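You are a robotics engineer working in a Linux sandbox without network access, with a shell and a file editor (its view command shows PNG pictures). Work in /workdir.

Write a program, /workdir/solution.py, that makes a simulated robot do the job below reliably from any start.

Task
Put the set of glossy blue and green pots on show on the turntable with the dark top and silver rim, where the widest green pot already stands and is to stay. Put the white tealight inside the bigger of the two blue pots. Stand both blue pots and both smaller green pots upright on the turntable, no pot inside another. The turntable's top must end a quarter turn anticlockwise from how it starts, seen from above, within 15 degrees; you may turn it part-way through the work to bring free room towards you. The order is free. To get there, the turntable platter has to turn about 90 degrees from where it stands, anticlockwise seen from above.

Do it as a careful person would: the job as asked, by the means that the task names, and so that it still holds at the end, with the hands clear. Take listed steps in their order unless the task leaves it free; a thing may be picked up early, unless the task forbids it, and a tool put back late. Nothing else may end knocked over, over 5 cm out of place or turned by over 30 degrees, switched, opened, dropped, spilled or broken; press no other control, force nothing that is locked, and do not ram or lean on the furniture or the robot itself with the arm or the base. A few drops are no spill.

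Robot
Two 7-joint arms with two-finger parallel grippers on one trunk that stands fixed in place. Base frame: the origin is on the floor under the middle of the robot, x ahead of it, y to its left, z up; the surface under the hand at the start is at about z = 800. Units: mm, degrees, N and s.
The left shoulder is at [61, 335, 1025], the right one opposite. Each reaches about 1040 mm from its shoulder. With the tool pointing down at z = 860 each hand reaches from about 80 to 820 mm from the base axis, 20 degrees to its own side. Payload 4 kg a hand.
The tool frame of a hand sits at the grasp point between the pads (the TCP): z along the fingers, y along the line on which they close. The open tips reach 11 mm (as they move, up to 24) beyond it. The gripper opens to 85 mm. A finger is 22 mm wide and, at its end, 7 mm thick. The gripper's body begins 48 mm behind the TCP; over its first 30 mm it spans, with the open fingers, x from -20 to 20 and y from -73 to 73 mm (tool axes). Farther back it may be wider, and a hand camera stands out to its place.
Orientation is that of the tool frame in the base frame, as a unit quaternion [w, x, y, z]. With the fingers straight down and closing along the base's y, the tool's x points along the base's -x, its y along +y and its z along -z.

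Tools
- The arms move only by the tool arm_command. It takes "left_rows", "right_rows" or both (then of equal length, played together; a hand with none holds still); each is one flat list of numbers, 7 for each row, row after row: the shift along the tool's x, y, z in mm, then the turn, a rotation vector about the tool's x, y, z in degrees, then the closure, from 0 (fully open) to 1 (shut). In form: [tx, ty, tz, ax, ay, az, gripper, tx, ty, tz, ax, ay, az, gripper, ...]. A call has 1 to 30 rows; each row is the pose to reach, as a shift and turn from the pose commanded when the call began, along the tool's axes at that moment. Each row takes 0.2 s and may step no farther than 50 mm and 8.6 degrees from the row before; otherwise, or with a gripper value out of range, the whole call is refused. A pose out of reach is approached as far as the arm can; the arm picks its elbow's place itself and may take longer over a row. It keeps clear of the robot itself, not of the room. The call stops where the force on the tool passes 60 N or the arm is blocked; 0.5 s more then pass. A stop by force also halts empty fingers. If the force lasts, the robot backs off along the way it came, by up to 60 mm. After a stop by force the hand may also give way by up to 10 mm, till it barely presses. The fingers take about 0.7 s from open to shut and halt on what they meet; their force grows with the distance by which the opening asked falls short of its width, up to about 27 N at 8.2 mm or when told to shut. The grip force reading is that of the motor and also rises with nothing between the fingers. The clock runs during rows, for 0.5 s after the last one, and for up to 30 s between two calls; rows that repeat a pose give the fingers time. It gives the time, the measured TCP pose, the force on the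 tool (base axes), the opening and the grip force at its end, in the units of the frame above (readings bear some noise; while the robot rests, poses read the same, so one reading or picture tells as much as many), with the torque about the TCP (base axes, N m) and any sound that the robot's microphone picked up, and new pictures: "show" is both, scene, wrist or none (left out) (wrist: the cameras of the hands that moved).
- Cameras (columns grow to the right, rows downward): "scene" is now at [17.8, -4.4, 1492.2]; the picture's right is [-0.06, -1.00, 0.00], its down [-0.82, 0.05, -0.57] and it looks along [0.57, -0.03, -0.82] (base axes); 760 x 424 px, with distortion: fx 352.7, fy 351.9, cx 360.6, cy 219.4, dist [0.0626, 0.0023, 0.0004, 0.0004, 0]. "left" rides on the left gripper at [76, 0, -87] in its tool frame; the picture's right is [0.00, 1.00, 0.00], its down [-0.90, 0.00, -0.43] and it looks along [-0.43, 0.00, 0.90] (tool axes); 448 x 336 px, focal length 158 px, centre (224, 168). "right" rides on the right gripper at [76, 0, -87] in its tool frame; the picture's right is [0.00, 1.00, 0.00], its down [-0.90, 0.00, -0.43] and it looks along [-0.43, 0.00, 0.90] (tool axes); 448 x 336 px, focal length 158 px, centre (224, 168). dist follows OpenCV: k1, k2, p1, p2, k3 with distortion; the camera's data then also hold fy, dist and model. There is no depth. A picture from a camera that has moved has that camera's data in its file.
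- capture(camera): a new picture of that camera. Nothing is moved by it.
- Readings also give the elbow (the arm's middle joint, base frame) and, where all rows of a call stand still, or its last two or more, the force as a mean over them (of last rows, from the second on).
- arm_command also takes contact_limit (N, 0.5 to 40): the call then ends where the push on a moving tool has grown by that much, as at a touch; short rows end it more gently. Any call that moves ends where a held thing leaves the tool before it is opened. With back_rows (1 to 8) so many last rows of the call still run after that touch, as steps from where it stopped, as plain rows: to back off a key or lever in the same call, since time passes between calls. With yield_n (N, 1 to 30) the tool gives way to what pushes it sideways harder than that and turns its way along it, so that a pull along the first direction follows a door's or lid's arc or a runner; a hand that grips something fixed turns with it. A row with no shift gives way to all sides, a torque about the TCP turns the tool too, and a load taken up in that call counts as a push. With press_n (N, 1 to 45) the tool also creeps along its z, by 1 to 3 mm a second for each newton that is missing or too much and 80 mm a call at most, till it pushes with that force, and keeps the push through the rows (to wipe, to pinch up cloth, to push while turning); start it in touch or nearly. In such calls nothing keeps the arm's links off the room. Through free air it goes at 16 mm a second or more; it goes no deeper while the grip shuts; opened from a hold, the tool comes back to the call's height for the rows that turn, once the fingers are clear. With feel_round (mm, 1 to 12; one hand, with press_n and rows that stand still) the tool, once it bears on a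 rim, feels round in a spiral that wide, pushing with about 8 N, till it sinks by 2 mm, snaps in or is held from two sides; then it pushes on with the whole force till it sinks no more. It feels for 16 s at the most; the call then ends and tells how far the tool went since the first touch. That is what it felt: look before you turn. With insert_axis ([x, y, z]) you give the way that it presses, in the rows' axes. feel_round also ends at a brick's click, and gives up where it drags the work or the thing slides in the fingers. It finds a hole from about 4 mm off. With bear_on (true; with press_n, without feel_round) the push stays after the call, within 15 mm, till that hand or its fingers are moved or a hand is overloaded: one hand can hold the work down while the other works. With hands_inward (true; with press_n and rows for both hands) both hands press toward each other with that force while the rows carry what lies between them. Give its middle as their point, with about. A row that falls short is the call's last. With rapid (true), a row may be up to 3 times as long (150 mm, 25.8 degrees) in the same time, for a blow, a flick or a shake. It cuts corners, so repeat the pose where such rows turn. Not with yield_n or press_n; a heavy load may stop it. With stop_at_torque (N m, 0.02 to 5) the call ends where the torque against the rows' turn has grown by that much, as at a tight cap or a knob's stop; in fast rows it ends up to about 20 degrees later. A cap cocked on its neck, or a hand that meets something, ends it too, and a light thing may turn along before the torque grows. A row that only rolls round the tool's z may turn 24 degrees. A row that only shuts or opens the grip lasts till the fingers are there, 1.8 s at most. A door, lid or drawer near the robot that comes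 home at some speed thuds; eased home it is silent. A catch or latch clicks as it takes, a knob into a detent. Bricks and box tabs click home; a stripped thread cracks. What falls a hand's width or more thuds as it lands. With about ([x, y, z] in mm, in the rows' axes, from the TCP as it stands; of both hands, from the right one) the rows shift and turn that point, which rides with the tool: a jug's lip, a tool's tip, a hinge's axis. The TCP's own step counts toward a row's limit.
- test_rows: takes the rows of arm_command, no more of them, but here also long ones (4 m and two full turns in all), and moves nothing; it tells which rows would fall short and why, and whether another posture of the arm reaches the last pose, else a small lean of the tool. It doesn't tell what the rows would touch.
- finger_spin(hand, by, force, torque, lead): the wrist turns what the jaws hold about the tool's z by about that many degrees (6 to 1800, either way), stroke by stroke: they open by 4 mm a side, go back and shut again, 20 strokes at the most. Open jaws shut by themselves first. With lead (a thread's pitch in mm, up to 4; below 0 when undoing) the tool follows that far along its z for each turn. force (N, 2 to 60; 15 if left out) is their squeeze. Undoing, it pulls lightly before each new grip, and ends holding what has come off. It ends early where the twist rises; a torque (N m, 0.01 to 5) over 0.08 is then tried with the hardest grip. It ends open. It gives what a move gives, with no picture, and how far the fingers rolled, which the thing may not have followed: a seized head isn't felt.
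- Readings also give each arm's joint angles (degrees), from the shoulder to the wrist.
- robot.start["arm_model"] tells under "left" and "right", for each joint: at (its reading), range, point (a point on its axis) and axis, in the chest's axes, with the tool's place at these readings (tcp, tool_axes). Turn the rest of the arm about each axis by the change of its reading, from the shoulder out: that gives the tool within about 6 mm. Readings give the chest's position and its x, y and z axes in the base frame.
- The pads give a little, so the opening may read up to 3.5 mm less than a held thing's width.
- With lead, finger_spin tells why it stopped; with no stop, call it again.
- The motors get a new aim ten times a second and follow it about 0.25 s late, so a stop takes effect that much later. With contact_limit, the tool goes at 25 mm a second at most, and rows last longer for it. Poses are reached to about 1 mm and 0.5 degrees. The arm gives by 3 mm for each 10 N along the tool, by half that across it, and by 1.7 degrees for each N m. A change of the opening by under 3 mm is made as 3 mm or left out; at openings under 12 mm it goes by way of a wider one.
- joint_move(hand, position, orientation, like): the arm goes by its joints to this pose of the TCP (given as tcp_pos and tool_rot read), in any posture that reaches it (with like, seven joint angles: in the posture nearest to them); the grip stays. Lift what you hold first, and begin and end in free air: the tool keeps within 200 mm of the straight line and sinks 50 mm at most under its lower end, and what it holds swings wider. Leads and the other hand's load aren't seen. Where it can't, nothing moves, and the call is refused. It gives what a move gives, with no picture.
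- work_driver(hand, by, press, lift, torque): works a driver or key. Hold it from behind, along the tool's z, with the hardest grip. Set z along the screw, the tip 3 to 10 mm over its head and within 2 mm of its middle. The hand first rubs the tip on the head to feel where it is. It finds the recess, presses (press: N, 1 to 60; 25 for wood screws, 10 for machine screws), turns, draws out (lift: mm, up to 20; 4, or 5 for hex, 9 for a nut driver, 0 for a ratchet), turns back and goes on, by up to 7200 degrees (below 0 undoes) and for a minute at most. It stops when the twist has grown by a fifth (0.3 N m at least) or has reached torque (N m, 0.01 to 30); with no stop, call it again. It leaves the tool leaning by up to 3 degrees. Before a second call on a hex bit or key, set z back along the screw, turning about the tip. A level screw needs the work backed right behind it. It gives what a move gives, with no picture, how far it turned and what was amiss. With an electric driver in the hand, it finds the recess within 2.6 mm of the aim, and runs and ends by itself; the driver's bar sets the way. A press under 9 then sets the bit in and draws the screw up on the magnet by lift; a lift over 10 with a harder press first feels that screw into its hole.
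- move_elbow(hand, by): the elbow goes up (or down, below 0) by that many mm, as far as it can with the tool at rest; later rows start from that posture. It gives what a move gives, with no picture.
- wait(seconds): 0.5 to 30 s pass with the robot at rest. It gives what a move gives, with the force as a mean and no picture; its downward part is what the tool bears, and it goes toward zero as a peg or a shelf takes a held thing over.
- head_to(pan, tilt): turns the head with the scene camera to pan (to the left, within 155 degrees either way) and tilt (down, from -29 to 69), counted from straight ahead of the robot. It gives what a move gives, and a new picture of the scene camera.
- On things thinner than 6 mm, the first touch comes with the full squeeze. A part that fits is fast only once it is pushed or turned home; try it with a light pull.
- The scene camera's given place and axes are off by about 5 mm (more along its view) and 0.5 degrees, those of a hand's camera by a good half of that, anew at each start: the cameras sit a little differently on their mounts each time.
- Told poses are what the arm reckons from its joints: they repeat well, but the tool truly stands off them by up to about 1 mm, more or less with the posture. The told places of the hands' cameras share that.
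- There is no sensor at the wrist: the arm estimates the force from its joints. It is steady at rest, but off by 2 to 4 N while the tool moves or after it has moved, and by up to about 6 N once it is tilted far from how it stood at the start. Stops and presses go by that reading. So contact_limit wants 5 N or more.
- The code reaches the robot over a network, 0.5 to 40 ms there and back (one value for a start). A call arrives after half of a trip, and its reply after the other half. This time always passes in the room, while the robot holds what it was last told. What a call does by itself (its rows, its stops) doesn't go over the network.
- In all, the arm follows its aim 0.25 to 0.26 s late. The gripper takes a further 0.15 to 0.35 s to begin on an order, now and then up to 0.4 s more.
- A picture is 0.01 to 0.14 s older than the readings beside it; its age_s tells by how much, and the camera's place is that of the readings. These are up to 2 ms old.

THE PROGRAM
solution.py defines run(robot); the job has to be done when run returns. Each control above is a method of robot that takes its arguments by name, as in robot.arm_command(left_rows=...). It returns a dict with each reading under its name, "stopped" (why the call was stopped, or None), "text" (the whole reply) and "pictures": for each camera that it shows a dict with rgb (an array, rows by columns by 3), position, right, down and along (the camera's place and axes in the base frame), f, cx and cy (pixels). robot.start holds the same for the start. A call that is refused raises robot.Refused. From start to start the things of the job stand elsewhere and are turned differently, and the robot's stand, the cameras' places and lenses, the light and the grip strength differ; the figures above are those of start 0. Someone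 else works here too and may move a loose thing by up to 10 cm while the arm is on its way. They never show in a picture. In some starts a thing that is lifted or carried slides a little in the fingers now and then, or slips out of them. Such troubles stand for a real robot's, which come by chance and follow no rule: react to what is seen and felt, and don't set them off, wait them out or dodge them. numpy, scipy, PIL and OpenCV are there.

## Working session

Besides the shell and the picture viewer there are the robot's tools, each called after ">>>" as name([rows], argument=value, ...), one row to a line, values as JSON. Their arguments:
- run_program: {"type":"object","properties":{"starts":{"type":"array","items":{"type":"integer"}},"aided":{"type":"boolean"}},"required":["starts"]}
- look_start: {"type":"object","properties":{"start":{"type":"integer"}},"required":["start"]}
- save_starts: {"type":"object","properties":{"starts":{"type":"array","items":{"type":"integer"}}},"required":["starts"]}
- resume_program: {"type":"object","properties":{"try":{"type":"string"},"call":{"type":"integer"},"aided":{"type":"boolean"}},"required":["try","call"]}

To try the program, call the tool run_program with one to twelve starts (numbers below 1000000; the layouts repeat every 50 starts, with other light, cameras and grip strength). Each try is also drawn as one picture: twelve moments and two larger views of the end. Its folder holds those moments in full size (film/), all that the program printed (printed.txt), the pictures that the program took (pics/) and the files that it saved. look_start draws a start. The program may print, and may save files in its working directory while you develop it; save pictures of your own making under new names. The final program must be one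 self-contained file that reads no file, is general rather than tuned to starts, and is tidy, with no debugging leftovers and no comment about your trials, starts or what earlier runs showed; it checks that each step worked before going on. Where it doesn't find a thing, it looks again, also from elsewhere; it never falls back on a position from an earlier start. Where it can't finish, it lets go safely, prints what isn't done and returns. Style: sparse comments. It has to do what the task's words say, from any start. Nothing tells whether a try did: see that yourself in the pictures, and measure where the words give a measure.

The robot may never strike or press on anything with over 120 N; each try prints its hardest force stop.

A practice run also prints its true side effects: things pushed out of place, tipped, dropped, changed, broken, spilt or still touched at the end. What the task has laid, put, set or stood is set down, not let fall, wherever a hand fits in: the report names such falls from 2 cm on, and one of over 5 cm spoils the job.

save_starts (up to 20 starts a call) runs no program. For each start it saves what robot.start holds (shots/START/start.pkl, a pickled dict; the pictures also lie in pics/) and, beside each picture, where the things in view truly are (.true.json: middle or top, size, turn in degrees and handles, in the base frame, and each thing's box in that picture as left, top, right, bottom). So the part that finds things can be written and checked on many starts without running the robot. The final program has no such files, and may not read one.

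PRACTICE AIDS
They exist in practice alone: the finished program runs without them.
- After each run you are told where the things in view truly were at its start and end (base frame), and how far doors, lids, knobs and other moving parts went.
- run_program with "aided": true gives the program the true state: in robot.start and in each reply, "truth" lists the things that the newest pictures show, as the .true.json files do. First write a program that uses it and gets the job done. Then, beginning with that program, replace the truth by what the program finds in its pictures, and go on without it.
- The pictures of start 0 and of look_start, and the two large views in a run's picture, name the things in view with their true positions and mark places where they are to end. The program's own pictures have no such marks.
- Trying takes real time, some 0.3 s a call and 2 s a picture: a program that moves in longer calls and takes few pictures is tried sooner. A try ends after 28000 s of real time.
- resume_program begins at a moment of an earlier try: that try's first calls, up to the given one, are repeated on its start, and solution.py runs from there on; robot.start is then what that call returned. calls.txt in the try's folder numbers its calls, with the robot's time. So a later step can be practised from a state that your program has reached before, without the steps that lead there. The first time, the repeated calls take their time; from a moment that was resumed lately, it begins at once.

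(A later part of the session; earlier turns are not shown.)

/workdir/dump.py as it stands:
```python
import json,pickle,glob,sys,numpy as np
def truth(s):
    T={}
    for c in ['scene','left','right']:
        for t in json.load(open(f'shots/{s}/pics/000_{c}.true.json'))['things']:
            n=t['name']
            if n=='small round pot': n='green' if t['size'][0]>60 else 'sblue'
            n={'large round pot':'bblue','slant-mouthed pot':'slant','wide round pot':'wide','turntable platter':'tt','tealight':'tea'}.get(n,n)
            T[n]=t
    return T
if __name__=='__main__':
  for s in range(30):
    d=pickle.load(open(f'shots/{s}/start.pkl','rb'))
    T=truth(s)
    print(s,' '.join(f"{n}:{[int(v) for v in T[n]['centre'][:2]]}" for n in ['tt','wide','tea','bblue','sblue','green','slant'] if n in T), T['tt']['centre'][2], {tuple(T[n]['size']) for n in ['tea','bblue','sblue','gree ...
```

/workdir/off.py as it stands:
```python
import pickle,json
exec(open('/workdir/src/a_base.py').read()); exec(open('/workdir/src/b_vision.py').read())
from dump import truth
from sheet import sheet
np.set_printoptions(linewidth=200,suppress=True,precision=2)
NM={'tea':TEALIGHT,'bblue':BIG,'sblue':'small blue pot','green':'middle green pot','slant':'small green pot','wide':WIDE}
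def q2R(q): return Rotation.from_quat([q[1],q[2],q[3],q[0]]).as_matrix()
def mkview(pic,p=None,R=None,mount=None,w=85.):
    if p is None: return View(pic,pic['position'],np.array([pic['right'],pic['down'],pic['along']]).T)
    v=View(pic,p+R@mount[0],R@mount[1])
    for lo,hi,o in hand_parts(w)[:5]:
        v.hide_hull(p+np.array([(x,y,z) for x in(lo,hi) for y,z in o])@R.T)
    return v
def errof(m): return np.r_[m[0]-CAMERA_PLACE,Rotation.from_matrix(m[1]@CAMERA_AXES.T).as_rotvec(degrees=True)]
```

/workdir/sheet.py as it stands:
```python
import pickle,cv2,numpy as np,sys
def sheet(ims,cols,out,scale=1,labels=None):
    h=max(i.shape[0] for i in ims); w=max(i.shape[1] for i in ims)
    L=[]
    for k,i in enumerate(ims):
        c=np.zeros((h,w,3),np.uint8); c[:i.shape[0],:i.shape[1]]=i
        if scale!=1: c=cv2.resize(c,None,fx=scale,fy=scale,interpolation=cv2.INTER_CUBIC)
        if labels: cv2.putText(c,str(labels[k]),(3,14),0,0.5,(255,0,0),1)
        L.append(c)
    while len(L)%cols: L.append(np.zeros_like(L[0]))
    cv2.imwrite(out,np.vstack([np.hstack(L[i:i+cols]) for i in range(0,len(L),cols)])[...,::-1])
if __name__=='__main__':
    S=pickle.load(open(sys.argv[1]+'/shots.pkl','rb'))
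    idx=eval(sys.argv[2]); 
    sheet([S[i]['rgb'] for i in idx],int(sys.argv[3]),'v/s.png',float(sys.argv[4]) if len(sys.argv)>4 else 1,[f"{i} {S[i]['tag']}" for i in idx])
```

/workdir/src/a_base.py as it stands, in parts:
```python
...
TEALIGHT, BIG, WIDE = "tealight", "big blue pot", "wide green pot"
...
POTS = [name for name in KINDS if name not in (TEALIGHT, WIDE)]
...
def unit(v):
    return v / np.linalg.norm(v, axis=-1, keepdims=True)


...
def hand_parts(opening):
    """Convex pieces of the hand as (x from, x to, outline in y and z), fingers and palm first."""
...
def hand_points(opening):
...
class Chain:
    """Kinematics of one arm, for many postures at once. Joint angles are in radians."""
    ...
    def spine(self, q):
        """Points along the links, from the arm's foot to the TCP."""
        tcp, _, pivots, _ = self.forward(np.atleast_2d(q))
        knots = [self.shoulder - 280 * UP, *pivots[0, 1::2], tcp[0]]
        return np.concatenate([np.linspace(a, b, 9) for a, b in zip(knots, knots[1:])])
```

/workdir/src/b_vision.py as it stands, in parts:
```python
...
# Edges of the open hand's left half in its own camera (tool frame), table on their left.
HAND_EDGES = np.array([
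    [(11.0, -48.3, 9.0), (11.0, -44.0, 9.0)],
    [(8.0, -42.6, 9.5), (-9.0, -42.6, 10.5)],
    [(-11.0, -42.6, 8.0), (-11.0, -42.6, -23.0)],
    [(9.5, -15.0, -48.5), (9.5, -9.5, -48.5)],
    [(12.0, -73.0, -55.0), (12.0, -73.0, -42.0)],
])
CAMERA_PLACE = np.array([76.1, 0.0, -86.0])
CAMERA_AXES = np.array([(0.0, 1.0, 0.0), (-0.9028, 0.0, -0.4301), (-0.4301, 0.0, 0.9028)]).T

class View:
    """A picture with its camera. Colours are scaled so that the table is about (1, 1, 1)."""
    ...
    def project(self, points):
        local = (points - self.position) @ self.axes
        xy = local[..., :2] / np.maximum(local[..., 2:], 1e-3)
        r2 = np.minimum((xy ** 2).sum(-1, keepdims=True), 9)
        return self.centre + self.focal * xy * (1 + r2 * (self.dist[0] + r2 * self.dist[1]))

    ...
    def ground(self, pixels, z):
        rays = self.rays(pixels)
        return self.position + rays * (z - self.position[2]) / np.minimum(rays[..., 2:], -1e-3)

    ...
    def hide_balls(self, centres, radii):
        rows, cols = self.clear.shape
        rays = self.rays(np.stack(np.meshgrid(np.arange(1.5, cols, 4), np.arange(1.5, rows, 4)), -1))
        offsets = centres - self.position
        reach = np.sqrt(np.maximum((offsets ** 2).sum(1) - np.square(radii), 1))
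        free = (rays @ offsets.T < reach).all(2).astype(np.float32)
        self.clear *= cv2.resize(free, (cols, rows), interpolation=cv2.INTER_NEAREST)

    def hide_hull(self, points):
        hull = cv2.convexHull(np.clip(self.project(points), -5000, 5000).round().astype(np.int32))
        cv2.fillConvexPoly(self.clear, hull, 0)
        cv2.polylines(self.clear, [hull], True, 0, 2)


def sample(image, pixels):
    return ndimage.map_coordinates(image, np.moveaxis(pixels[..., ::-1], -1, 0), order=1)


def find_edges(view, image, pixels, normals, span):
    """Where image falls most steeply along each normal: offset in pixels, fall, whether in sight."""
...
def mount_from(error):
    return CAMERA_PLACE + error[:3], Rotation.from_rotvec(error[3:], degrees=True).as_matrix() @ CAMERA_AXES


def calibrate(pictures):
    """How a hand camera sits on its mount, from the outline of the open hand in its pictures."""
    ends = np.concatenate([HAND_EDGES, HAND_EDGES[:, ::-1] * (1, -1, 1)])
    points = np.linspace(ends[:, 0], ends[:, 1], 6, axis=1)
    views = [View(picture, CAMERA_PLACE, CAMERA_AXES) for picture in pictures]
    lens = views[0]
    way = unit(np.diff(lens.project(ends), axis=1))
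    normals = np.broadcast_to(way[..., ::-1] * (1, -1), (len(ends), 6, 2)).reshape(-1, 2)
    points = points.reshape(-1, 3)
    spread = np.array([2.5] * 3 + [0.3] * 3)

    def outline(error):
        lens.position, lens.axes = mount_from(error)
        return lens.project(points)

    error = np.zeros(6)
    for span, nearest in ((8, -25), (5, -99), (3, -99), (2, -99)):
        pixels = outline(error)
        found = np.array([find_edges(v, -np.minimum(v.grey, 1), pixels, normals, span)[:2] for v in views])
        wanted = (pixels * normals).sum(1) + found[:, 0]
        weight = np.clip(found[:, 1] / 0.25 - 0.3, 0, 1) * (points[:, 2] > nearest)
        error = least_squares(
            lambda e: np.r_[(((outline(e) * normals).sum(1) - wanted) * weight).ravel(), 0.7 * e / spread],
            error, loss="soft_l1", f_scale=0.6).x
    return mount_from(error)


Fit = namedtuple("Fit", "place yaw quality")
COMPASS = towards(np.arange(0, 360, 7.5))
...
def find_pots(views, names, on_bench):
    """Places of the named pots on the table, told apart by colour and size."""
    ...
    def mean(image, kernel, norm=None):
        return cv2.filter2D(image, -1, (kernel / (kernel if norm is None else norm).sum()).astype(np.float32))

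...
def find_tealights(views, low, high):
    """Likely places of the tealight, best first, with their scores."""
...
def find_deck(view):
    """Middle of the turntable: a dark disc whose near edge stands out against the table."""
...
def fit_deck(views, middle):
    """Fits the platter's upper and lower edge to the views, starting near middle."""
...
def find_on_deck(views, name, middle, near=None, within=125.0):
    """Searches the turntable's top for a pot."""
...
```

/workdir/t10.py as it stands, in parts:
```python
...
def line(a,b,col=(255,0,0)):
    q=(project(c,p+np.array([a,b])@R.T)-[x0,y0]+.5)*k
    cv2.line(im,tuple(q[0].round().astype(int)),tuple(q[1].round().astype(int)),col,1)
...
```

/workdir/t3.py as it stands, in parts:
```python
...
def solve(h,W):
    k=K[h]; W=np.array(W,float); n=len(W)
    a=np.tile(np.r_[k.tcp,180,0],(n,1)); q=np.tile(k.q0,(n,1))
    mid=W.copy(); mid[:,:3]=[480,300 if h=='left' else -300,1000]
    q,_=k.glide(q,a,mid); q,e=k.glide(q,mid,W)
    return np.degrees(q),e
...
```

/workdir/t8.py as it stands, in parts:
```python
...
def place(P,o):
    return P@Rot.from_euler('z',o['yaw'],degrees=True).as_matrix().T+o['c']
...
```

```bash
cd /workdir; python3 - <<'E'
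import re
s=open('src/b_vision.py').read()
a=s.index('HAND_EDGES = np.array(['); b=s.index('])\nCAMERA_PLACE')
s=s[:a]+'''HAND_EDGES = np.array([
    [(10.9, -48.3, 8.9), (10.5, -44.0, 8.8)],
    [(8.2, -41.8, 9.6), (-9.0, -42.6, 10.5)],
    [(-10.9, -42.8, 8.0), (-10.9, -43.0, -22.9)],
    [(10.8, -15.0, -47.9), (10.9, -9.5, -47.9)],
    [(11.7, -72.6, -55.2), (12.5, -73.5, -41.8)],
'''+s[b:]
open('src/b_vision.py','w').write(s)
E
cat > t12.py <<'E'
exec(open('off.py').read())
P=[pickle.load(open(f'shots/{s}/start.pkl','rb'))['pictures'][h] for s in range(30) for h in('left','right')]
E=np.array([errof(calibrate([p])) for p in P])
bad=np.argsort(-np.abs(E/[2.5,2.5,2.5,.3,.3,.3]).max(1))[:6]
for i in range(60): print(i,E[i], end='\n' if i%3==2 else '   ')
ims=[]
for i in bad:
    v=View(P[i],*mount_from(E[i])); im=cv2.resize(P[i]['rgb'],None,fx=3,fy=3,interpolation=cv2.INTER_CUBIC)
    ends=np.concatenate([HAND_EDGES,HAND_EDGES[:,::-1]*(1,-1,1)])
    for a,b in (v.project(ends)+.5)*3: cv2.line(im,tuple(a.astype(int)),tuple(b.astype(int)),(255,0,0),1)
    ims.append(im[560:,100:-100])
sheet(ims,2,'v/s.png',0.8,list(bad))
E
python3 t12.py
```

```text
0 [ 1.01  0.79 -4.94 -0.07 -0.1  -0.01]   1 [-3.38 -0.42  0.12 -0.05 -0.35 -0.03]   2 [-0.62  2.66 -1.56 -0.16 -0.05  0.09]
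3 [-0.54  1.59 -2.43 -0.06  0.31  0.01]   4 [-2.1  -0.49  4.3  -0.35 -0.11  0.  ]   5 [ 1.33 -3.75 -1.89  0.06 -0.02  0.1 ]
6 [-1.76  0.13  4.17 -0.14 -0.1   0.08]   7 [ 1.66  2.51  2.88 -0.03 -0.1  -0.09]   8 [ 1.67  0.79 -0.75 -0.03 -0.09 -0.02]
9 [-0.72  2.57 -4.22  0.08 -0.12 -0.15]   10 [ 1.03 -2.44  2.61 -0.3   0.08 -0.03]   11 [ 0.64 -2.12 -5.36  0.04 -0.07 -0.06]
12 [ 1.54  0.08  0.85 -0.15 -0.22  0.15]   13 [-4.38  2.17  3.29  0.09 -0.06 -0.35]   14 [-0.51 -0.44 -0.5  -0.06 -0.3   0.01]
15 [-0.8  -0.31  0.86 -0.25 -0.39 -0.02]   16 [ 0.64  1.19  0.27  0.04 -0.4  -0.1 ]   17 [-0.22  0.61 -4.34 -0.06  0.15  0.07]
18 [ 1.24 -1.17  3.84 -0.09 -0.04  0.1 ]   19 [ 0.88  1.47 -4.55 -0.15 -0.12  0.2 ]   20 [-1.6   0.11  7.17 -0.04 -0.1   0.04]
21 [-0.68  1.18  0.8  -0.03 -0.12 -0.16]   22 [ 2.36  3.07 -3.31 -0.11 -0.35  0.01]   23 [-3.14 -0.58  1.38 -0.14  0.07  0.06]
24 [ 0.3  -1.81 -1.87  0.52 -0.05 -0.32]   25 [-0.04  0.05 -0.31  0.34  1.36 -0.04]   26 [-0.75 -0.32 -2.67 -0.05  1.15 -0.03]
27 [ 2.15 -0.47  2.27  0.15 -0.01 -0.19]   28 [-2.08  5.79 -2.39 -0.24  0.2   2.48]   29 [-4.73  0.06  3.58  0.07  0.2  -0.33]
30 [-0.48  2.09  0.48  0.04 -0.02  0.01]   31 [-2.18 -0.04  5.11 -0.08  0.02  0.04]   32 [-1.04 -2.29 -1.95 -0.14  0.75  0.05]
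33 [ 3.03  2.08 -3.25 -0.26 -0.31  0.02]   34 [ 1.05  0.52  0.92  0.1  -0.31 -0.07]   35 [ 2.16  0.81  1.81  0.04 -0.04 -0.03]
36 [ 3.79  0.83 -0.48 -0.07 -0.06  0.01]   37 [-1.51 -1.75 -0.1  -0.36  0.74  0.15]   38 [-0.5   1.64  2.73 -0.07  0.01  0.05]
39 [-0.97 -0.15  0.99  0.07 -0.01 -0.03]   40 [-1.6  -2.64  1.96 -0.03 -0.26  0.14]   41 [-0.88 -1.65  0.63 -0.08  0.01  0.05]
42 [-0.11  2.79 -1.41 -0.14  0.04 -0.07]   43 [-0.16  0.61 -3.61  0.05 -0.03 -0.11]   44 [-1.29 -0.19  3.16  0.15  0.02 -0.14]
45 [-1.72  1.54  4.39 -0.15  0.17  0.04]   46 [-1.4  -0.83  1.36 -0.06  0.13 -0.07]   47 [ 0.01  0.56  2.2  -0.1   0.37  0.08]
48 [ 3.11  1.08 -7.52  0.22  0.14 -0.07]   49 [ 0.9   0.99 -1.27 -0.13 -0.2   0.15]   50 [ 1.19 -0.65  3.97 -0.51 -0.04  0.09]
51 [ 0.77  0.93 -3.14  0.11 -0.29 -0.25]   52 [-0.56 -0.74  3.62 -0.    0.13  0.05]   53 [ 2.07  2.52 -7.41 -0.05  0.69 -0.04]
54 [ 1.09  7.05  0.6  -0.05  0.08  3.61]   55 [ 1.24 -4.82 -5.82 -0.05  0.11 -2.23]   56 [ 2.51  0.65 -2.56 -0.04 -0.1  -0.  ]
57 [ 1.88 -0.74 -1.56 -0.17 -0.22  0.37]   58 [-1.33 -0.33 -0.04 -0.24  1.08  0.12]   59 [ 1.28 -0.61 -0.21  0.03 -0.15 -0.  ]
```

View /workdir/v/s.png

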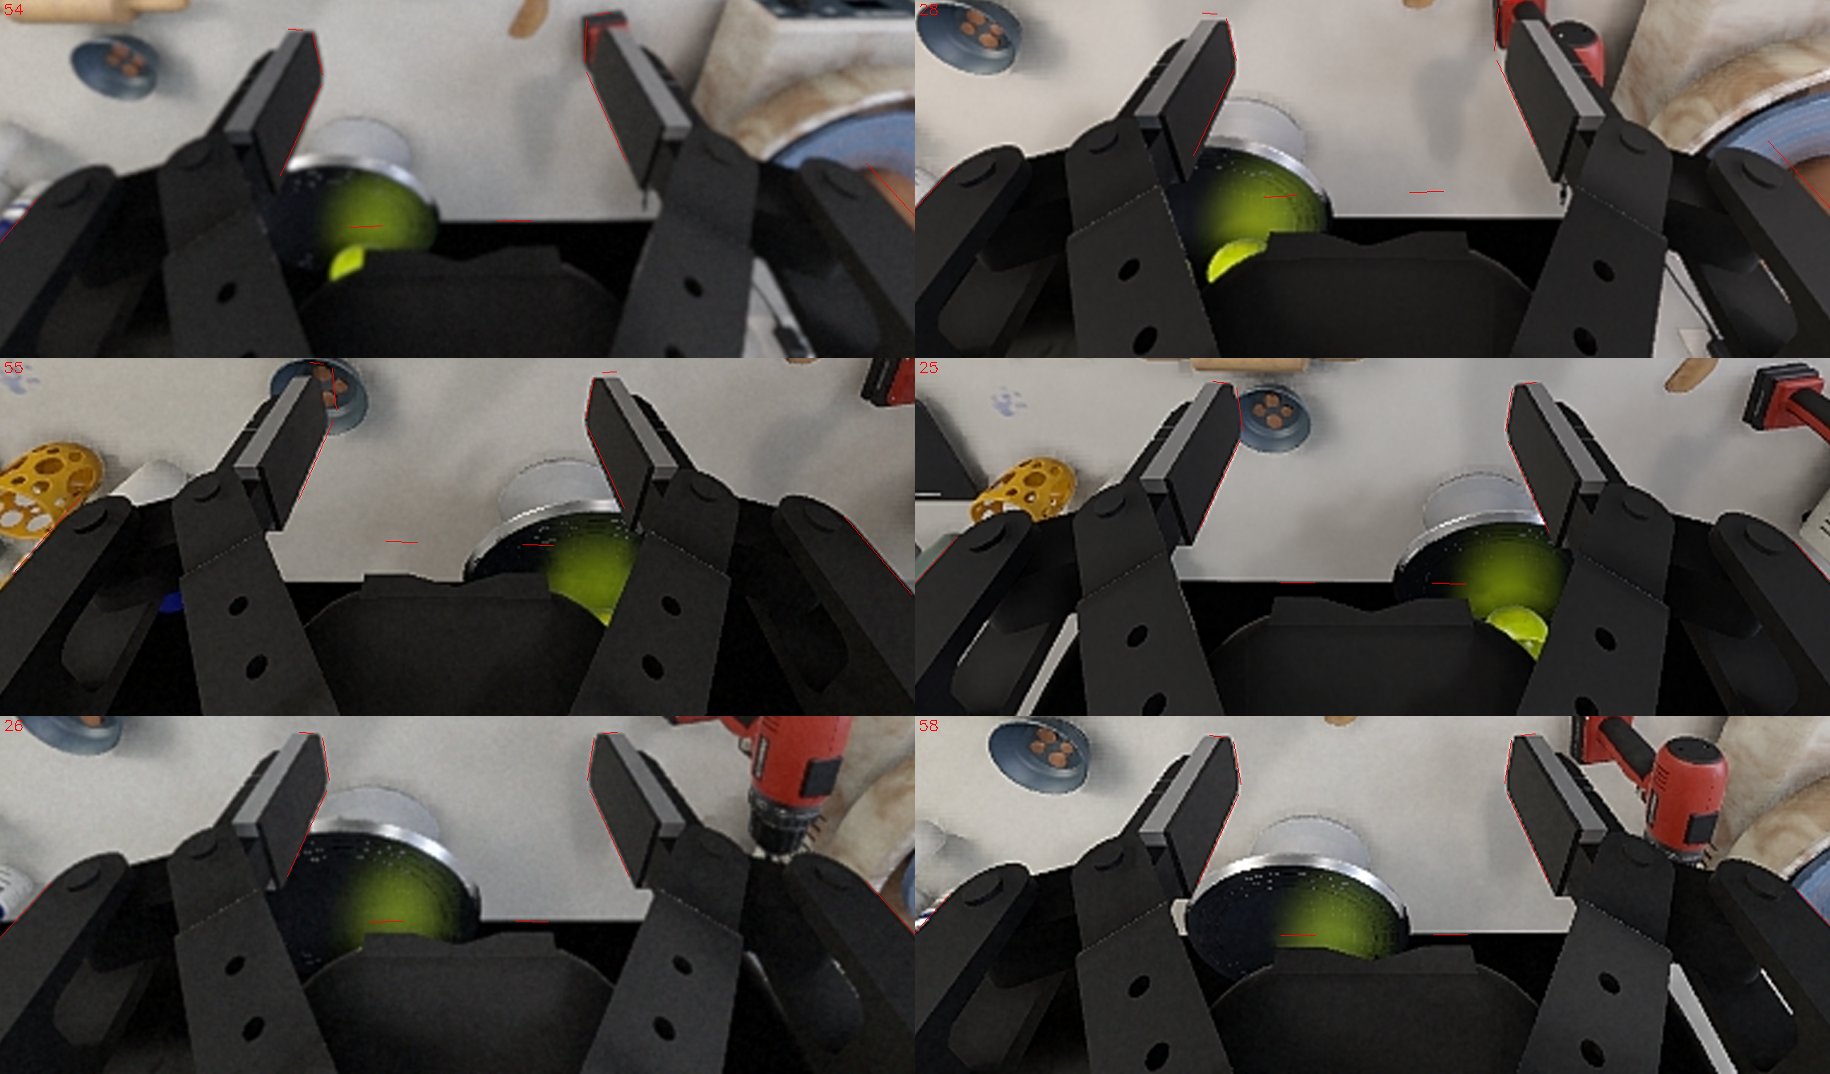

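```bash
cd /workdir; python3 - <<'E'
s=open('src/b_vision.py').read()
a=s.index('def calibrate(pictures):'); b=s.index('Fit = namedtuple')
s=s[:a]+'''def calibrate(picture, brightest):
    """How a hand camera sits on its mount, from the open hand's outline against a bright ground."""
    ends = np.concatenate([HAND_EDGES, HAND_EDGES[:, ::-1] * (1, -1, 1)])
    points = np.linspace(ends[:, 0], ends[:, 1], 6, axis=1).reshape(-1, 3)
    lens = View(picture, CAMERA_PLACE, CAMERA_AXES)
    normals = np.repeat(unit(np.diff(lens.project(ends), axis=1))[:, 0, ::-1] * (1, -1), 6, 0)
    spread = np.array([2.0, 2.0, 3.2, 0.3, 0.3, 0.3])

    shifts = np.stack(np.mgrid[-7:7.1:0.7, -7:7.1:0.7, -11:11.1:1.0], -1).reshape(-1, 3)
    pixels = lens.project(points - shifts[:, None])
    rise = sample(brightest, pixels + 1.5 * normals) - sample(brightest, pixels - 1.5 * normals)
    score = np.clip(rise, 0, 0.4).sum(1) - 0.1 * ((shifts / spread[:3]) ** 2).sum(1)
    error = np.r_[shifts[np.argmax(score)], 0, 0, 0]

    def outline(e):
        lens.position, lens.axes = mount_from(e)
        return lens.project(points)

    for span in (3.0, 2.5, 2.0, 2.0):
        pixels = outline(error)
        offset, fall, _ = find_edges(lens, -brightest, pixels, normals, span)
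        rows = np.array([((outline(error + 0.1 * p) - pixels) * normals).sum(1) / 0.1 for p in np.eye(6)])
        weights = np.clip(fall / 0.25 - 0.3, 0, 1) / (1 + (offset / (0.4 * span)) ** 2) ** 2
        error += np.linalg.solve((rows * weights) @ rows.T + np.diag(0.6 / spread ** 2),
                                 rows @ (weights * offset) - 0.6 * error / spread ** 2)
    return mount_from(error)


'''+s[b:]
s=s.replace('[(10.8, -15.0, -47.9), (10.9, -9.5, -47.9)]','[(9.5, -15.0, -48.5), (9.5, -9.5, -48.5)]')
open('src/b_vision.py','w').write(s)
E
cat >> off.py <<'E'
def calib(pics): return calibrate(pics[0],np.minimum(np.max([View(p,CAMERA_PLACE,CAMERA_AXES).grey for p in pics],0),1))
E
cat > t12.py <<'E'
exec(open('off.py').read())
P=[pickle.load(open(f'shots/{s}/start.pkl','rb'))['pictures'][h] for s in range(30) for h in('left','right')]
E=np.array([errof(calib([p])) for p in P]); print(E.mean(0),E.std(0),np.abs(E).max(0))
ims=[]
for run,idx,ba,st in(('007_start11',range(3,25,4),'-3.3,-0.8,1.6,0,-.1,-.2',11),('005_start0',range(0,18,3),'-3.7,-1,0.1,-.2,-.45,-.1',0)):
    S=pickle.load(open(f'runs/{run}/shots.pkl','rb')); m=calib([S[i] for i in idx]); print('BA',ba,errof(m),E[2*st+1])
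    for i in idx[:3]: print(errof(calib([S[i]])))
    im=cv2.resize(np.max([S[i]['rgb'] for i in idx],0),None,fx=4,fy=4,interpolation=cv2.INTER_CUBIC); v=View(S[idx[0]],*m)
    ends=np.concatenate([HAND_EDGES,HAND_EDGES[:,::-1]*(1,-1,1)])
    for a,b in (v.project(ends)+.5)*4: cv2.line(im,tuple(a.astype(int)),tuple(b.astype(int)),(255,0,0),1)
    ims.append(im[800:])
sheet(ims,1,'v/s.png',1)
E
time python3 t12.py
```

```text
[-0.1   0.25 -0.76 -0.02  0.15 -0.01] [1.77 1.34 3.55 0.11 0.15 0.11] [4.72 3.71 8.88 0.29 0.4  0.25]
BA -3.3,-0.8,1.6,0,-.1,-.2 [-3.41 -0.45 -0.29  0.03  0.42  0.03] [-3.44 -0.55 -0.19  0.07  0.4  -0.02]
[-3.41 -0.5  -0.22  0.02  0.35  0.01]
[-3.22 -0.31 -0.18  0.07  0.31  0.02]
[-3.46 -0.53 -0.33 -0.02  0.47  0.03]
BA -3.7,-1,0.1,-.2,-.45,-.1 [-3.79 -0.36 -1.41 -0.01  0.11 -0.01] [-3.88 -0.2  -1.79 -0.04  0.2   0.04]
[-3.75 -0.31 -1.34  0.07  0.05 -0.03]
[-3.73 -0.33 -1.32  0.05  0.12 -0.02]
[-3.67 -0.03 -1.33 -0.15 -0.01  0.19]
real	0m7.354s
user	0m6.993s
sys	0m0.556s
```

View /workdir/v/s.png

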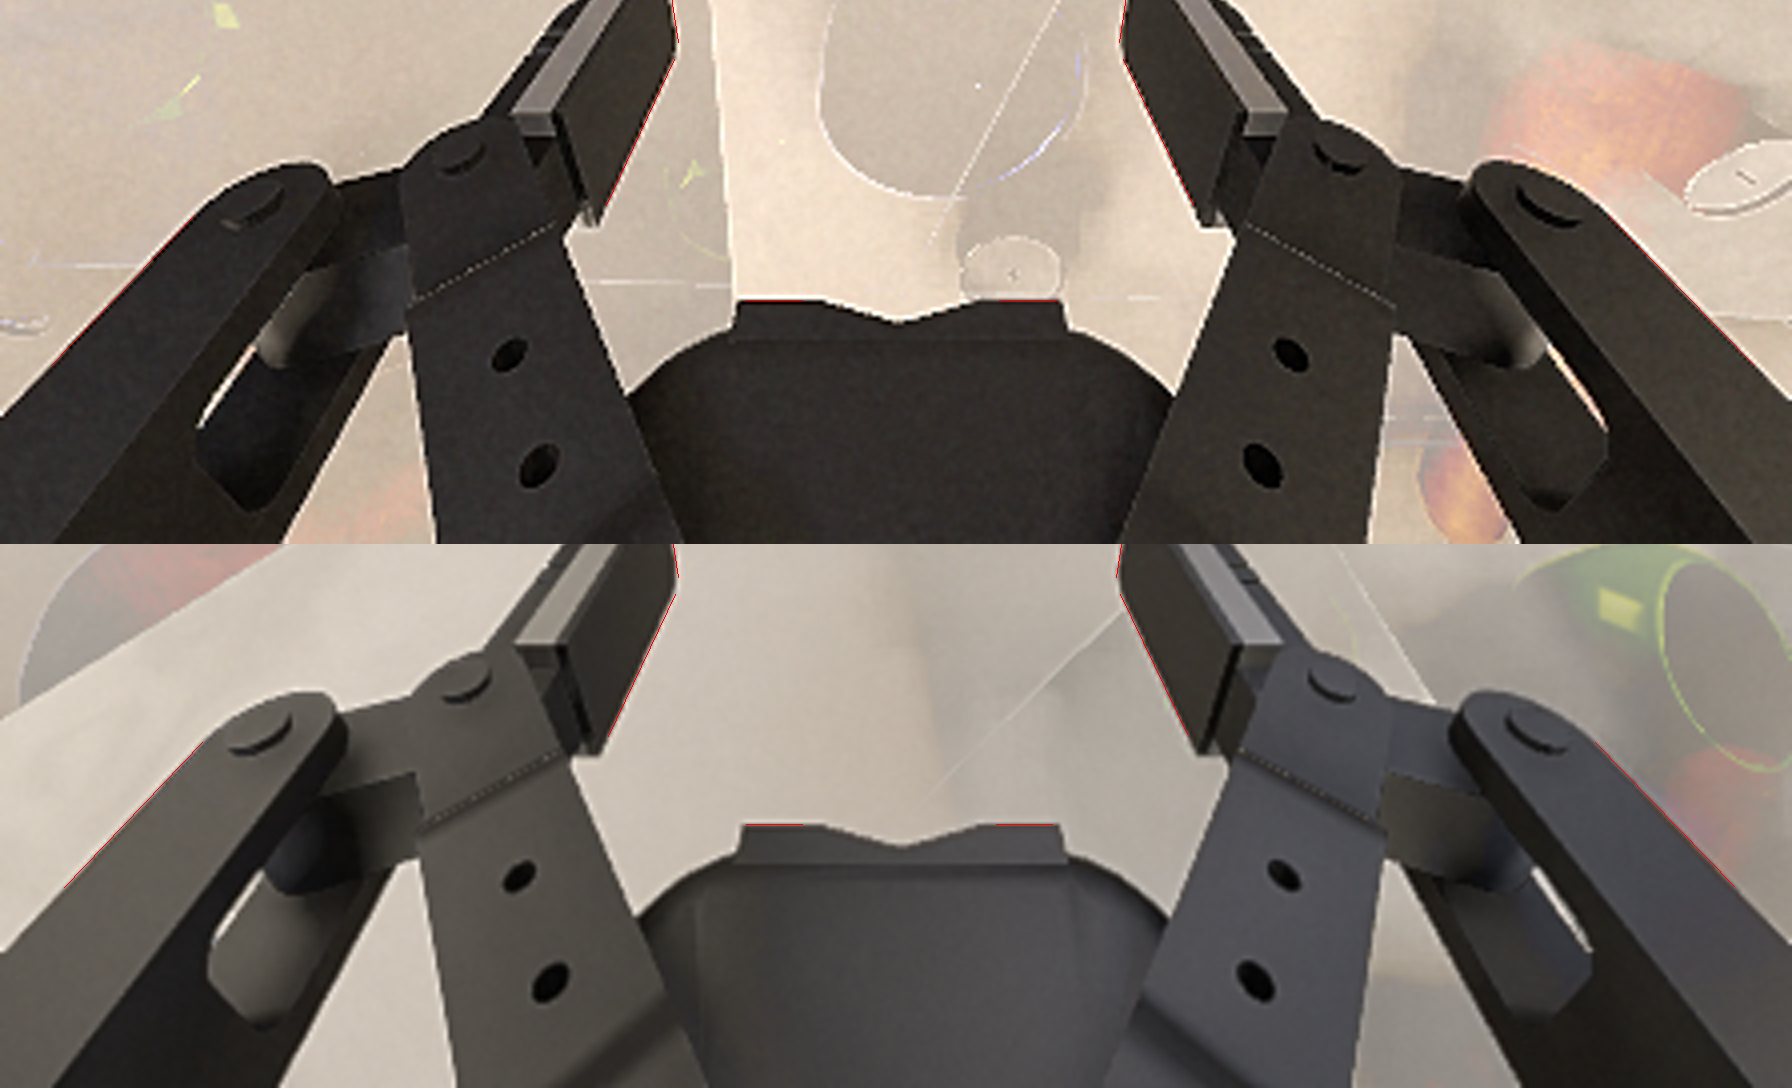

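```bash
cd /workdir; sed -i 's/\[(9.5, -15.0, -48.5), (9.5, -9.5, -48.5)\]/[(10.8, -15.0, -47.9), (10.9, -9.5, -47.9)]/' src/b_vision.py; python3 t12.py
cat >> off.py <<'E'
def start_views(s):
    d=pickle.load(open(f'shots/{s}/start.pkl','rb')); V=[mkview(d['pictures']['scene'])]
    C={h:Chain(d,h) for h in('left','right')}
    for h in C:
        pic=d['pictures'][h]; V.append(mkview(pic,np.array(d[h+'_tcp_pos']),q2R(d[h+'_tool_rot']),calib([pic])))
    for h in C:
        sp=C[h].spine(np.radians(d[h+'_joint angles'])); V[0].hide_balls(sp,np.full(len(sp),62.))
        for lo,hi,o in hand_parts(85): V[0].hide_hull(np.array(d[h+'_tcp_pos'])+np.array([(x,y,z) for x in(lo,hi) for y,z in o])@q2R(d[h+'_tool_rot']).T)
    return d,V
E
cat > t13.py <<'E'
exec(open('off.py').read())
import time
for s in range(30):
    d,V=start_views(s); T=truth(s); tt=np.array(T['tt']['centre'][:2]); t0=time.time()
    m,sc=find_deck(V[0]); m2,q=fit_deck(V,m); w=find_on_deck(V,WIDE,m2)
    P=find_pots(V,POTS,lambda p:m[0]-680<p[0]<m[0]-160 and abs(p[1])<800)
    tl=find_tealights(V,(m[0]-670,-760),(m[0]-200,700))
    print(s,'deck',(m-tt).round(),round(sc,2),(m2-tt).round(),round(q,2),'wide',(w.place[:2]-T['wide']['centre'][:2]).round(),round(w.quality,2),
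      [int(np.linalg.norm(P[NM[k]][:2]-T[k]['centre'][:2])) if NM[k] in P and k in T else (None if k in T else '-') for k in('bblue','sblue','green','slant')],
      'tea',int(np.linalg.norm(tl[0][0][:2]-T['tea']['centre'][:2])) if 'tea' in T else '-',[round(float(x),2) for _,x in tl[:3]],round(time.time()-t0,1))
E
python3 t13.py
```

```text
[ 0.11  0.28  0.21 -0.04 -0.03  0.01] [1.77 1.35 3.12 0.11 0.14 0.12] [4.71 3.51 7.25 0.37 0.42 0.31]
BA -3.3,-0.8,1.6,0,-.1,-.2 [-3.01 -0.49  1.44  0.02  0.01  0.  ] [-3.11 -0.49  1.43 -0.1   0.03  0.07]
[-3.08 -0.37  1.4   0.    0.05  0.06]
[-2.71 -0.44  1.35  0.08 -0.04 -0.1 ]
[-2.99 -0.45  1.46 -0.02 -0.03  0.05]
BA -3.7,-1,0.1,-.2,-.45,-.1 [-3.32 -0.39  0.41 -0.06 -0.39  0.  ] [-3.42 -0.37  0.05 -0.03 -0.29 -0.02]
[-3.42 -0.16  0.27 -0.05 -0.22  0.09]
[-3.27 -0.35  0.4  -0.03 -0.4   0.01]
[-3.33 -0.47  0.33 -0.05 -0.33 -0.02]Traceback (most recent call last):
  File "/workdir/t13.py", line 8, in <module>
    print(s,'deck',(m-tt).round(),round(sc,2),(m2-tt).round(),round(q,2),'wide',(w.place[:2]-T['wide']['centre'][:2]).round(),round(w.quality,2),
                                                                                             ~^^^^^^^^
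KeyError: 'wide'
```

```bash
cd /workdir; sed -i "s/(w.place\[:2\]-T\['wide'\]\['centre'\]\[:2\]).round()/(w.place[:2]-T['wide']['centre'][:2]).round() if 'wide' in T else (w.place[:2]-tt).round()/" t13.py; python3 t13.py
```

```text
0 deck [ 5. -5.] 0.46 [ 5. -4.] 0.49 wide [78. 26.] 0.56 [10, 4, 1, 6] tea 5 [0.56, 0.39, 0.38] 0.4
1 deck [  5. -10.] 0.45 [ 4. -2.] 0.53 wide [74. 26.] 0.58 [10, 2, 6, 7] tea 4 [0.54, 0.44, 0.39] 0.4
2 deck [25. -5.] 0.53 [24. -2.] 0.41 wide [94. 32.] 0.49 [4, 2, 1, 5] tea 1 [0.56, 0.4, 0.38] 0.4
3 deck [5. 0.] 0.59 [4. 0.] 0.45 wide [-2. -2.] 0.47 [8, 2, 1, 2] tea 8 [0.59, 0.24, 0.24] 0.4
4 deck [200. 395.] 0.41 [184. 382.] 0.46 wide [174. 472.] 0.0 [None, 1, 2, None] tea 2 [0.6, 0.31, 0.26] 0.4
5 deck [-5. -5.] 0.58 [-3. -8.] 0.42 wide [57. 28.] 0.62 [8, 0, 1, 1] tea 2 [0.58, 0.36, 0.31] 0.4
6 deck [40.  0.] 0.52 [30. -4.] 0.51 wide [122.  30.] 0.47 [6, 2, 1, 3] tea 4 [0.48, 0.26, 0.24] 0.4
7 deck [25.  0.] 0.49 [22. -4.] 0.43 wide [83. 26.] 0.62 [7, 1, 1, 7] tea 6 [0.57, 0.4, 0.3] 0.4
8 deck [ 5. 10.] 0.53 [19.  0.] 0.42 wide [76. 41.] 0.52 [3, 2, 1, 5] tea 5 [0.51, 0.44, 0.38] 0.4
9 deck [5. 5.] 0.36 [4. 0.] 0.46 wide [74. 36.] 0.6 [8, 1, 3, 2] tea 5 [0.52, 0.31, 0.28] 0.4
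10 deck [25. -5.] 0.42 [21. -2.] 0.42 wide [71. 32.] 0.57 [3, 2, 0, 4] tea 3 [0.47, 0.44, 0.27] 0.4
11 deck [5. 5.] 0.49 [5. 2.] 0.48 wide [63. 39.] 0.54 [4, 6, 4, 2] tea 5 [0.48, 0.33, 0.31] 0.4
12 deck [0. 0.] 0.59 [ 2. -2.] 0.43 wide [68. 32.] 0.6 [1, 2, 1, 6] tea 3 [0.56, 0.37, 0.28] 0.4
13 deck [20. -5.] 0.47 [ 9. -2.] 0.49 wide [85. 30.] 0.54 [7, 2, 0, 3] tea 6 [0.52, 0.31, 0.28] 0.4
14 deck [5. 5.] 0.58 [4. 2.] 0.47 wide [76. 39.] 0.61 [5, 6, 2, 4] tea 4 [0.49, 0.36, 0.31] 0.4
15 deck [35. -5.] 0.55 [30. -4.] 0.44 wide [122.  33.] 0.51 [6, 0, 2, 2] tea 8 [0.48, 0.37, 0.32] 0.4
16 deck [-5. -5.] 0.49 [12. -8.] 0.41 wide [58. 22.] 0.6 [6, 3, 2, 2] tea 4 [0.5, 0.4, 0.3] 0.4
17 deck [10. -5.] 0.56 [14. -4.] 0.48 wide [-123.   -2.] 0.06 [6, 1, 1, 0] tea 5 [0.52, 0.31, 0.3] 0.4
18 deck [ 20. -10.] 0.46 [ 2. -2.] 0.52 wide [73. 27.] 0.57 [7, 2, 1, 5] tea 8 [0.52, 0.36, 0.32] 0.4
19 deck [0. 0.] 0.54 [2. 0.] 0.42 wide [65. 33.] 0.6 [1, 1, 2, 0] tea 5 [0.52, 0.37, 0.33] 0.4
20 deck [ 30. -10.] 0.42 [28. -2.] 0.41 wide [93. 31.] 0.47 [5, 3, 1, 3] tea 1 [0.45, 0.42, 0.33] 0.4
21 deck [0. 5.] 0.55 [12.  4.] 0.43 wide [73. 40.] 0.6 [3, 6, 0, 4] tea 7 [0.54, 0.31, 0.31] 0.4
22 deck [5. 0.] 0.59 [3. 1.] 0.51 wide [74. 34.] 0.59 [1, 3, 3, 0] tea 5 [0.45, 0.39, 0.36] 0.4
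23 deck [15.  5.] 0.57 [9. 6.] 0.44 wide [86. 41.] 0.56 [6, 1, 1, 3] tea 1 [0.55, 0.32, 0.32] 0.4
24 deck [ 20. -10.] 0.56 [16. -8.] 0.5 wide [95. 27.] 0.53 [2, 4, 4, 2] tea 4 [0.57, 0.38, 0.3] 0.4
25 deck [5. 5.] 0.57 [3. 4.] 0.5 wide [79. 40.] 0.54 [1, 2, 0, 2] tea 0 [0.54, 0.35, 0.27] 0.4
26 deck [5. 0.] 0.42 [4. 3.] 0.44 wide [70. 32.] 0.58 [0, 3, 2, 4] tea 5 [0.49, 0.4, 0.25] 0.4
27 deck [10.  0.] 0.59 [ 6. -0.] 0.47 wide [82. 34.] 0.59 [6, 2, 1, 3] tea 1 [0.54, 0.29, 0.28] 0.4
28 deck [10.  5.] 0.53 [5. 3.] 0.5 wide [90. 40.] 0.5 [3, 4, 0, 1] tea 6 [0.63, 0.44, 0.41] 0.4
29 deck [ 5. -5.] 0.42 [ 1. -3.] 0.49 wide [69. 28.] 0.58 [3, 3, 2, 1] tea 5 [0.49, 0.32, 0.3] 0.4
```

```bash
cd /workdir; grep -rhi -E "fall short|STOP|refus" runs/*/printed.txt | cut -c1-420 | sort | uniq -c | sort -rn | head -20; grep -h " err " runs/010_start11/printed.txt | cut -c1-200 | head -30; python3 - <<'E'
exec(open('off.py').read())
d=pickle.load(open('shots/0/start.pkl','rb')); c=Chain(d,'right'); print(np.linalg.norm(np.diff([*c.pivots[1::2],c.tcp],axis=0),axis=1),np.degrees(c.low),np.degrees(c.high)); print(d.keys()); print(len(hand_points(85)))
E
```

```text
      8 STOP stopped in row 6 (right hand): the force on the tool changed by as much as was asked; the commanded pose now lies on the row's line, as far along as the tool got
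      1 dict_keys(['stopped', 'text', 'taken', 'truth', 'pictures'])
      1 dict_keys(['stopped', 'text', 'right hand would fall short', 'truth', 'pictures']) right hand would fall short: row 1 (row 1: joint 4, 6 at its end (1 is at the shoulder); short by 218.0 mm and 0.0 degrees; no clear posture reaches the last pose from here)
      1 STOP stopped in row 5 (right hand): the arm was blocked (forearm on something outside); the commanded pose is now the measured one
      1 STOP stopped in row 4 (right hand): the force on the tool changed by as much as was asked; the commanded pose now lies on the row's line, as far along as the tool got
      1 STOP stopped in row 18 (right hand): the force on the tool changed by as much as was asked; the commanded pose now lies on the row's line, as far along as the tool got
      1 Refused: it found no way there; nothing moved
right at [ 330.7 -279.   891.2] err [ 0.7  0.7 -0.8] 0.0 J [  7  10  -4 130   1  41 -77] F [1.7, 0.4, 0.7] w 37.4 t 143.2
right at [ 330.9 -279.3  864.4] err [ 0.9  0.4 -0.6] 0.1 J [  8  14  -3 132   1  34 -78] F [1.4, 0.7, 1.5] w 37.4 t 146.5
right at [ 330.5 -279.5  858.4] err [0.5 0.2 8.4] 0.1 J [  8  14  -3 133   1  33 -78] F [1.6, -1.4, 0.4] w 37.4 t 148.3
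right at [ 330.6 -279.4  892.7] err [0.6 0.3 0.7] 0.1 J [  7  10  -3 130   1  41 -77] F [1.9, 0.4, -2.7] w 37.4 t 150.0
right at [ 327.9 -281.   892.6] err [ 0.6 -0.1  0.6] 0.1 J [  7   9  -3 130   1  41 -77] F [1.7, 1.4, -0.6] w 37.4 t 150.8
right at [ 327.6 -281.1  865.3] err [ 0.3 -0.2  0.3] 0.1 J [  8  13  -3 133   1  34 -77] F [-0.3, 0.3, -2.8] w 37.4 t 154.1
right at [ 327.6 -280.8  858.5] err [0.3 0.1 8.5] 0.1 J [  8  14  -3 133   1  33 -77] F [1.7, 0.7, 0.2] w 37.4 t 155.8
right at [ 327.8 -280.7  892.2] err [0.5 0.2 0.2] 0.1 J [  8   9  -3 130   1  41 -77] F [2.5, -1.1, -1.0] w 37.4 t 157.5
right at [ 329.8 -279.8  891.5] err [ 0.  -0.4 -0.5] 0.1 J [  8  10  -3 130   1  41 -77] F [0.8, -1.0, -1.6] w 37.4 t 158.3
right at [ 329.8 -280.1  865.3] err [ 0.  -0.7  0.3] 0.1 J [  8  13  -3 132   1  34 -77] F [1.5, 3.6, -2.0] w 37.4 t 161.6
right at [ 329.9 -279.5  858.3] err [ 0.1 -0.1  8.3] 0.1 J [  8  14  -2 133   1  33 -77] F [0.0, 0.0, 1.2] w 37.4 t 163.3
right at [ 330.1 -279.3  892.4] err [0.3 0.1 0.4] 0.4 J [  8  10  -3 130   1  41 -78] F [1.6, 0.5, -1.2] w 37.4 t 165.1
right at [ 328.8 -277.3  891.9] err [-0.  -0.4 -0.1] 0.4 J [  9  10  -3 130   1  41 -78] F [-0.2, 0.1, -1.0] w 37.4 t 165.8
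right at [ 328.8 -277.2  864.7] err [-0.  -0.3 -0.3] 0.4 J [  9  14  -2 132   2  34 -79] F [0.6, 1.2, -0.7] w 37.4 t 169.2
right at [ 328.9 -277.   858.4] err [ 0.1 -0.1  8.4] 0.4 J [  9  14  -2 133   2  33 -79] F [1.6, 0.7, 2.3] w 37.4 t 170.9
right at [ 328.8 -277.1  892.6] err [-0.  -0.2  0.6] 0.2 J [  8   9  -3 130   0  41 -77] F [1.9, 0.7, -1.5] w 37.4 t 172.6
right at [ 329.4 -280.6  891.8] err [ 0.1 -0.2 -0.2] 0.1 J [  8  10  -2 130   0  41 -77] F [0.7, 0.6, -0.3] w 37.4 t 173.4
right at [ 329.3 -280.5  864.8] err [ 0.  -0.1 -0.2] 0.1 J [  8  13  -2 132   1  34 -77] F [-1.1, 0.1, -0.5] w 37.4 t 176.7
right at [ 329.2 -280.4  858.2] err [-0.1  0.   8.2] 0.2 J [  8  14  -2 133   1  32 -77] F [-0.4, 1.5, -0.6] w 37.4 t 178.5
right at [ 329.2 -280.7  891.8] err [-0.1 -0.3 -0.2] 0.2 J [  8   9  -2 130   0  40 -76] F [0.9, 0.1, -2.2] w 37.4 t 180.2
right at [ 329.  -280.6  892. ] err [-0.   0.1  0. ] 0.3 J [  7  10  -4 130   1  41 -67] F [0.8, 0.0, -1.4] w 37.4 t 181.2
right at [ 328.7 -280.6  865. ] err [-0.3  0.1  0. ] 0.3 J [  7  13  -3 132   1  34 -68] F [0.4, 1.3, -1.3] w 37.4 t 184.5
right at [ 329.  -280.3  858.1] err [-0.   0.4  8.1] 0.3 J [  7  14  -3 133   1  32 -68] F [2.8, 1.6, 1.5] w 37.4 t 186.3
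right at [ 328.9 -281.2  892.3] err [-0.1 -0.5  0.3] 0.2 J [  7   9  -3 130   1  41 -66] F [0.7, 1.8, -2.0] w 37.4 t 188.0
right at [ 329.1 -282.1  891.6] err [-0.1 -0.8 -0.4] 0.2 J [  8   9  -2 130   0  40 -76] F [0.9, 0.3, -1.0] w 37.4 t 189.0
right at [ 329.1 -282.1  865.4] err [-0.1 -0.8  0.4] 0.3 J [  8  13  -2 133   0  34 -76] F [0.8, 2.1, -0.3] w 37.4 t 192.3
right at [ 329.2 -281.9  858. ] err [ 0.  -0.6  8. ] 0.3 J [  8  14  -2 133   0  32 -76] F [1.4, 0.2, 1.7] w 37.4 t 194.1
right at [ 329.8 -281.   892.6] err [0.6 0.3 0.6] 0.4 J [  9  10  -1 130   1  41 -77] F [0.0, 0.1, -2.4] w 37.4 t 195.8
right at [ 329.5 -281.1  892.2] err [0.5 0.6 0.2] 0.5 J [  9  10  -1 130   1  41 -77] F [0.1, 0.1, -2.4] w 37.4 t 196.6
right at [ 328.4 -281.1  864.6] err [-0.6  0.6 -0.4] 0.5 J [  9  14  -1 132   1  35 -77] F [0.4, 1.9, -0.9] w 37.4 t 199.9
[420.83 314.46 309.5 ] [-175. -126. -175.    2. -175. -117. -175.] [175. 126. 175. 145. 175. 117. 175.]
dict_keys(['stopped', 'text', 'time_s', 'left_tcp_pos', 'left_tool_rot', 'left_force', 'left_moment', 'left_gripper_width', 'left_grasp_force', 'left_joint angles', 'left_elbow', 'right_tcp_pos', 'right_tool_rot', 'right_force', 'right_moment', 'right_gripper_width', 'right_grasp_force', 'right_joint angles', 'right_elbow', 'chest position', 'chest axes', 'head pan, tilt', 'pictures', 'arm_model'])
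372
```

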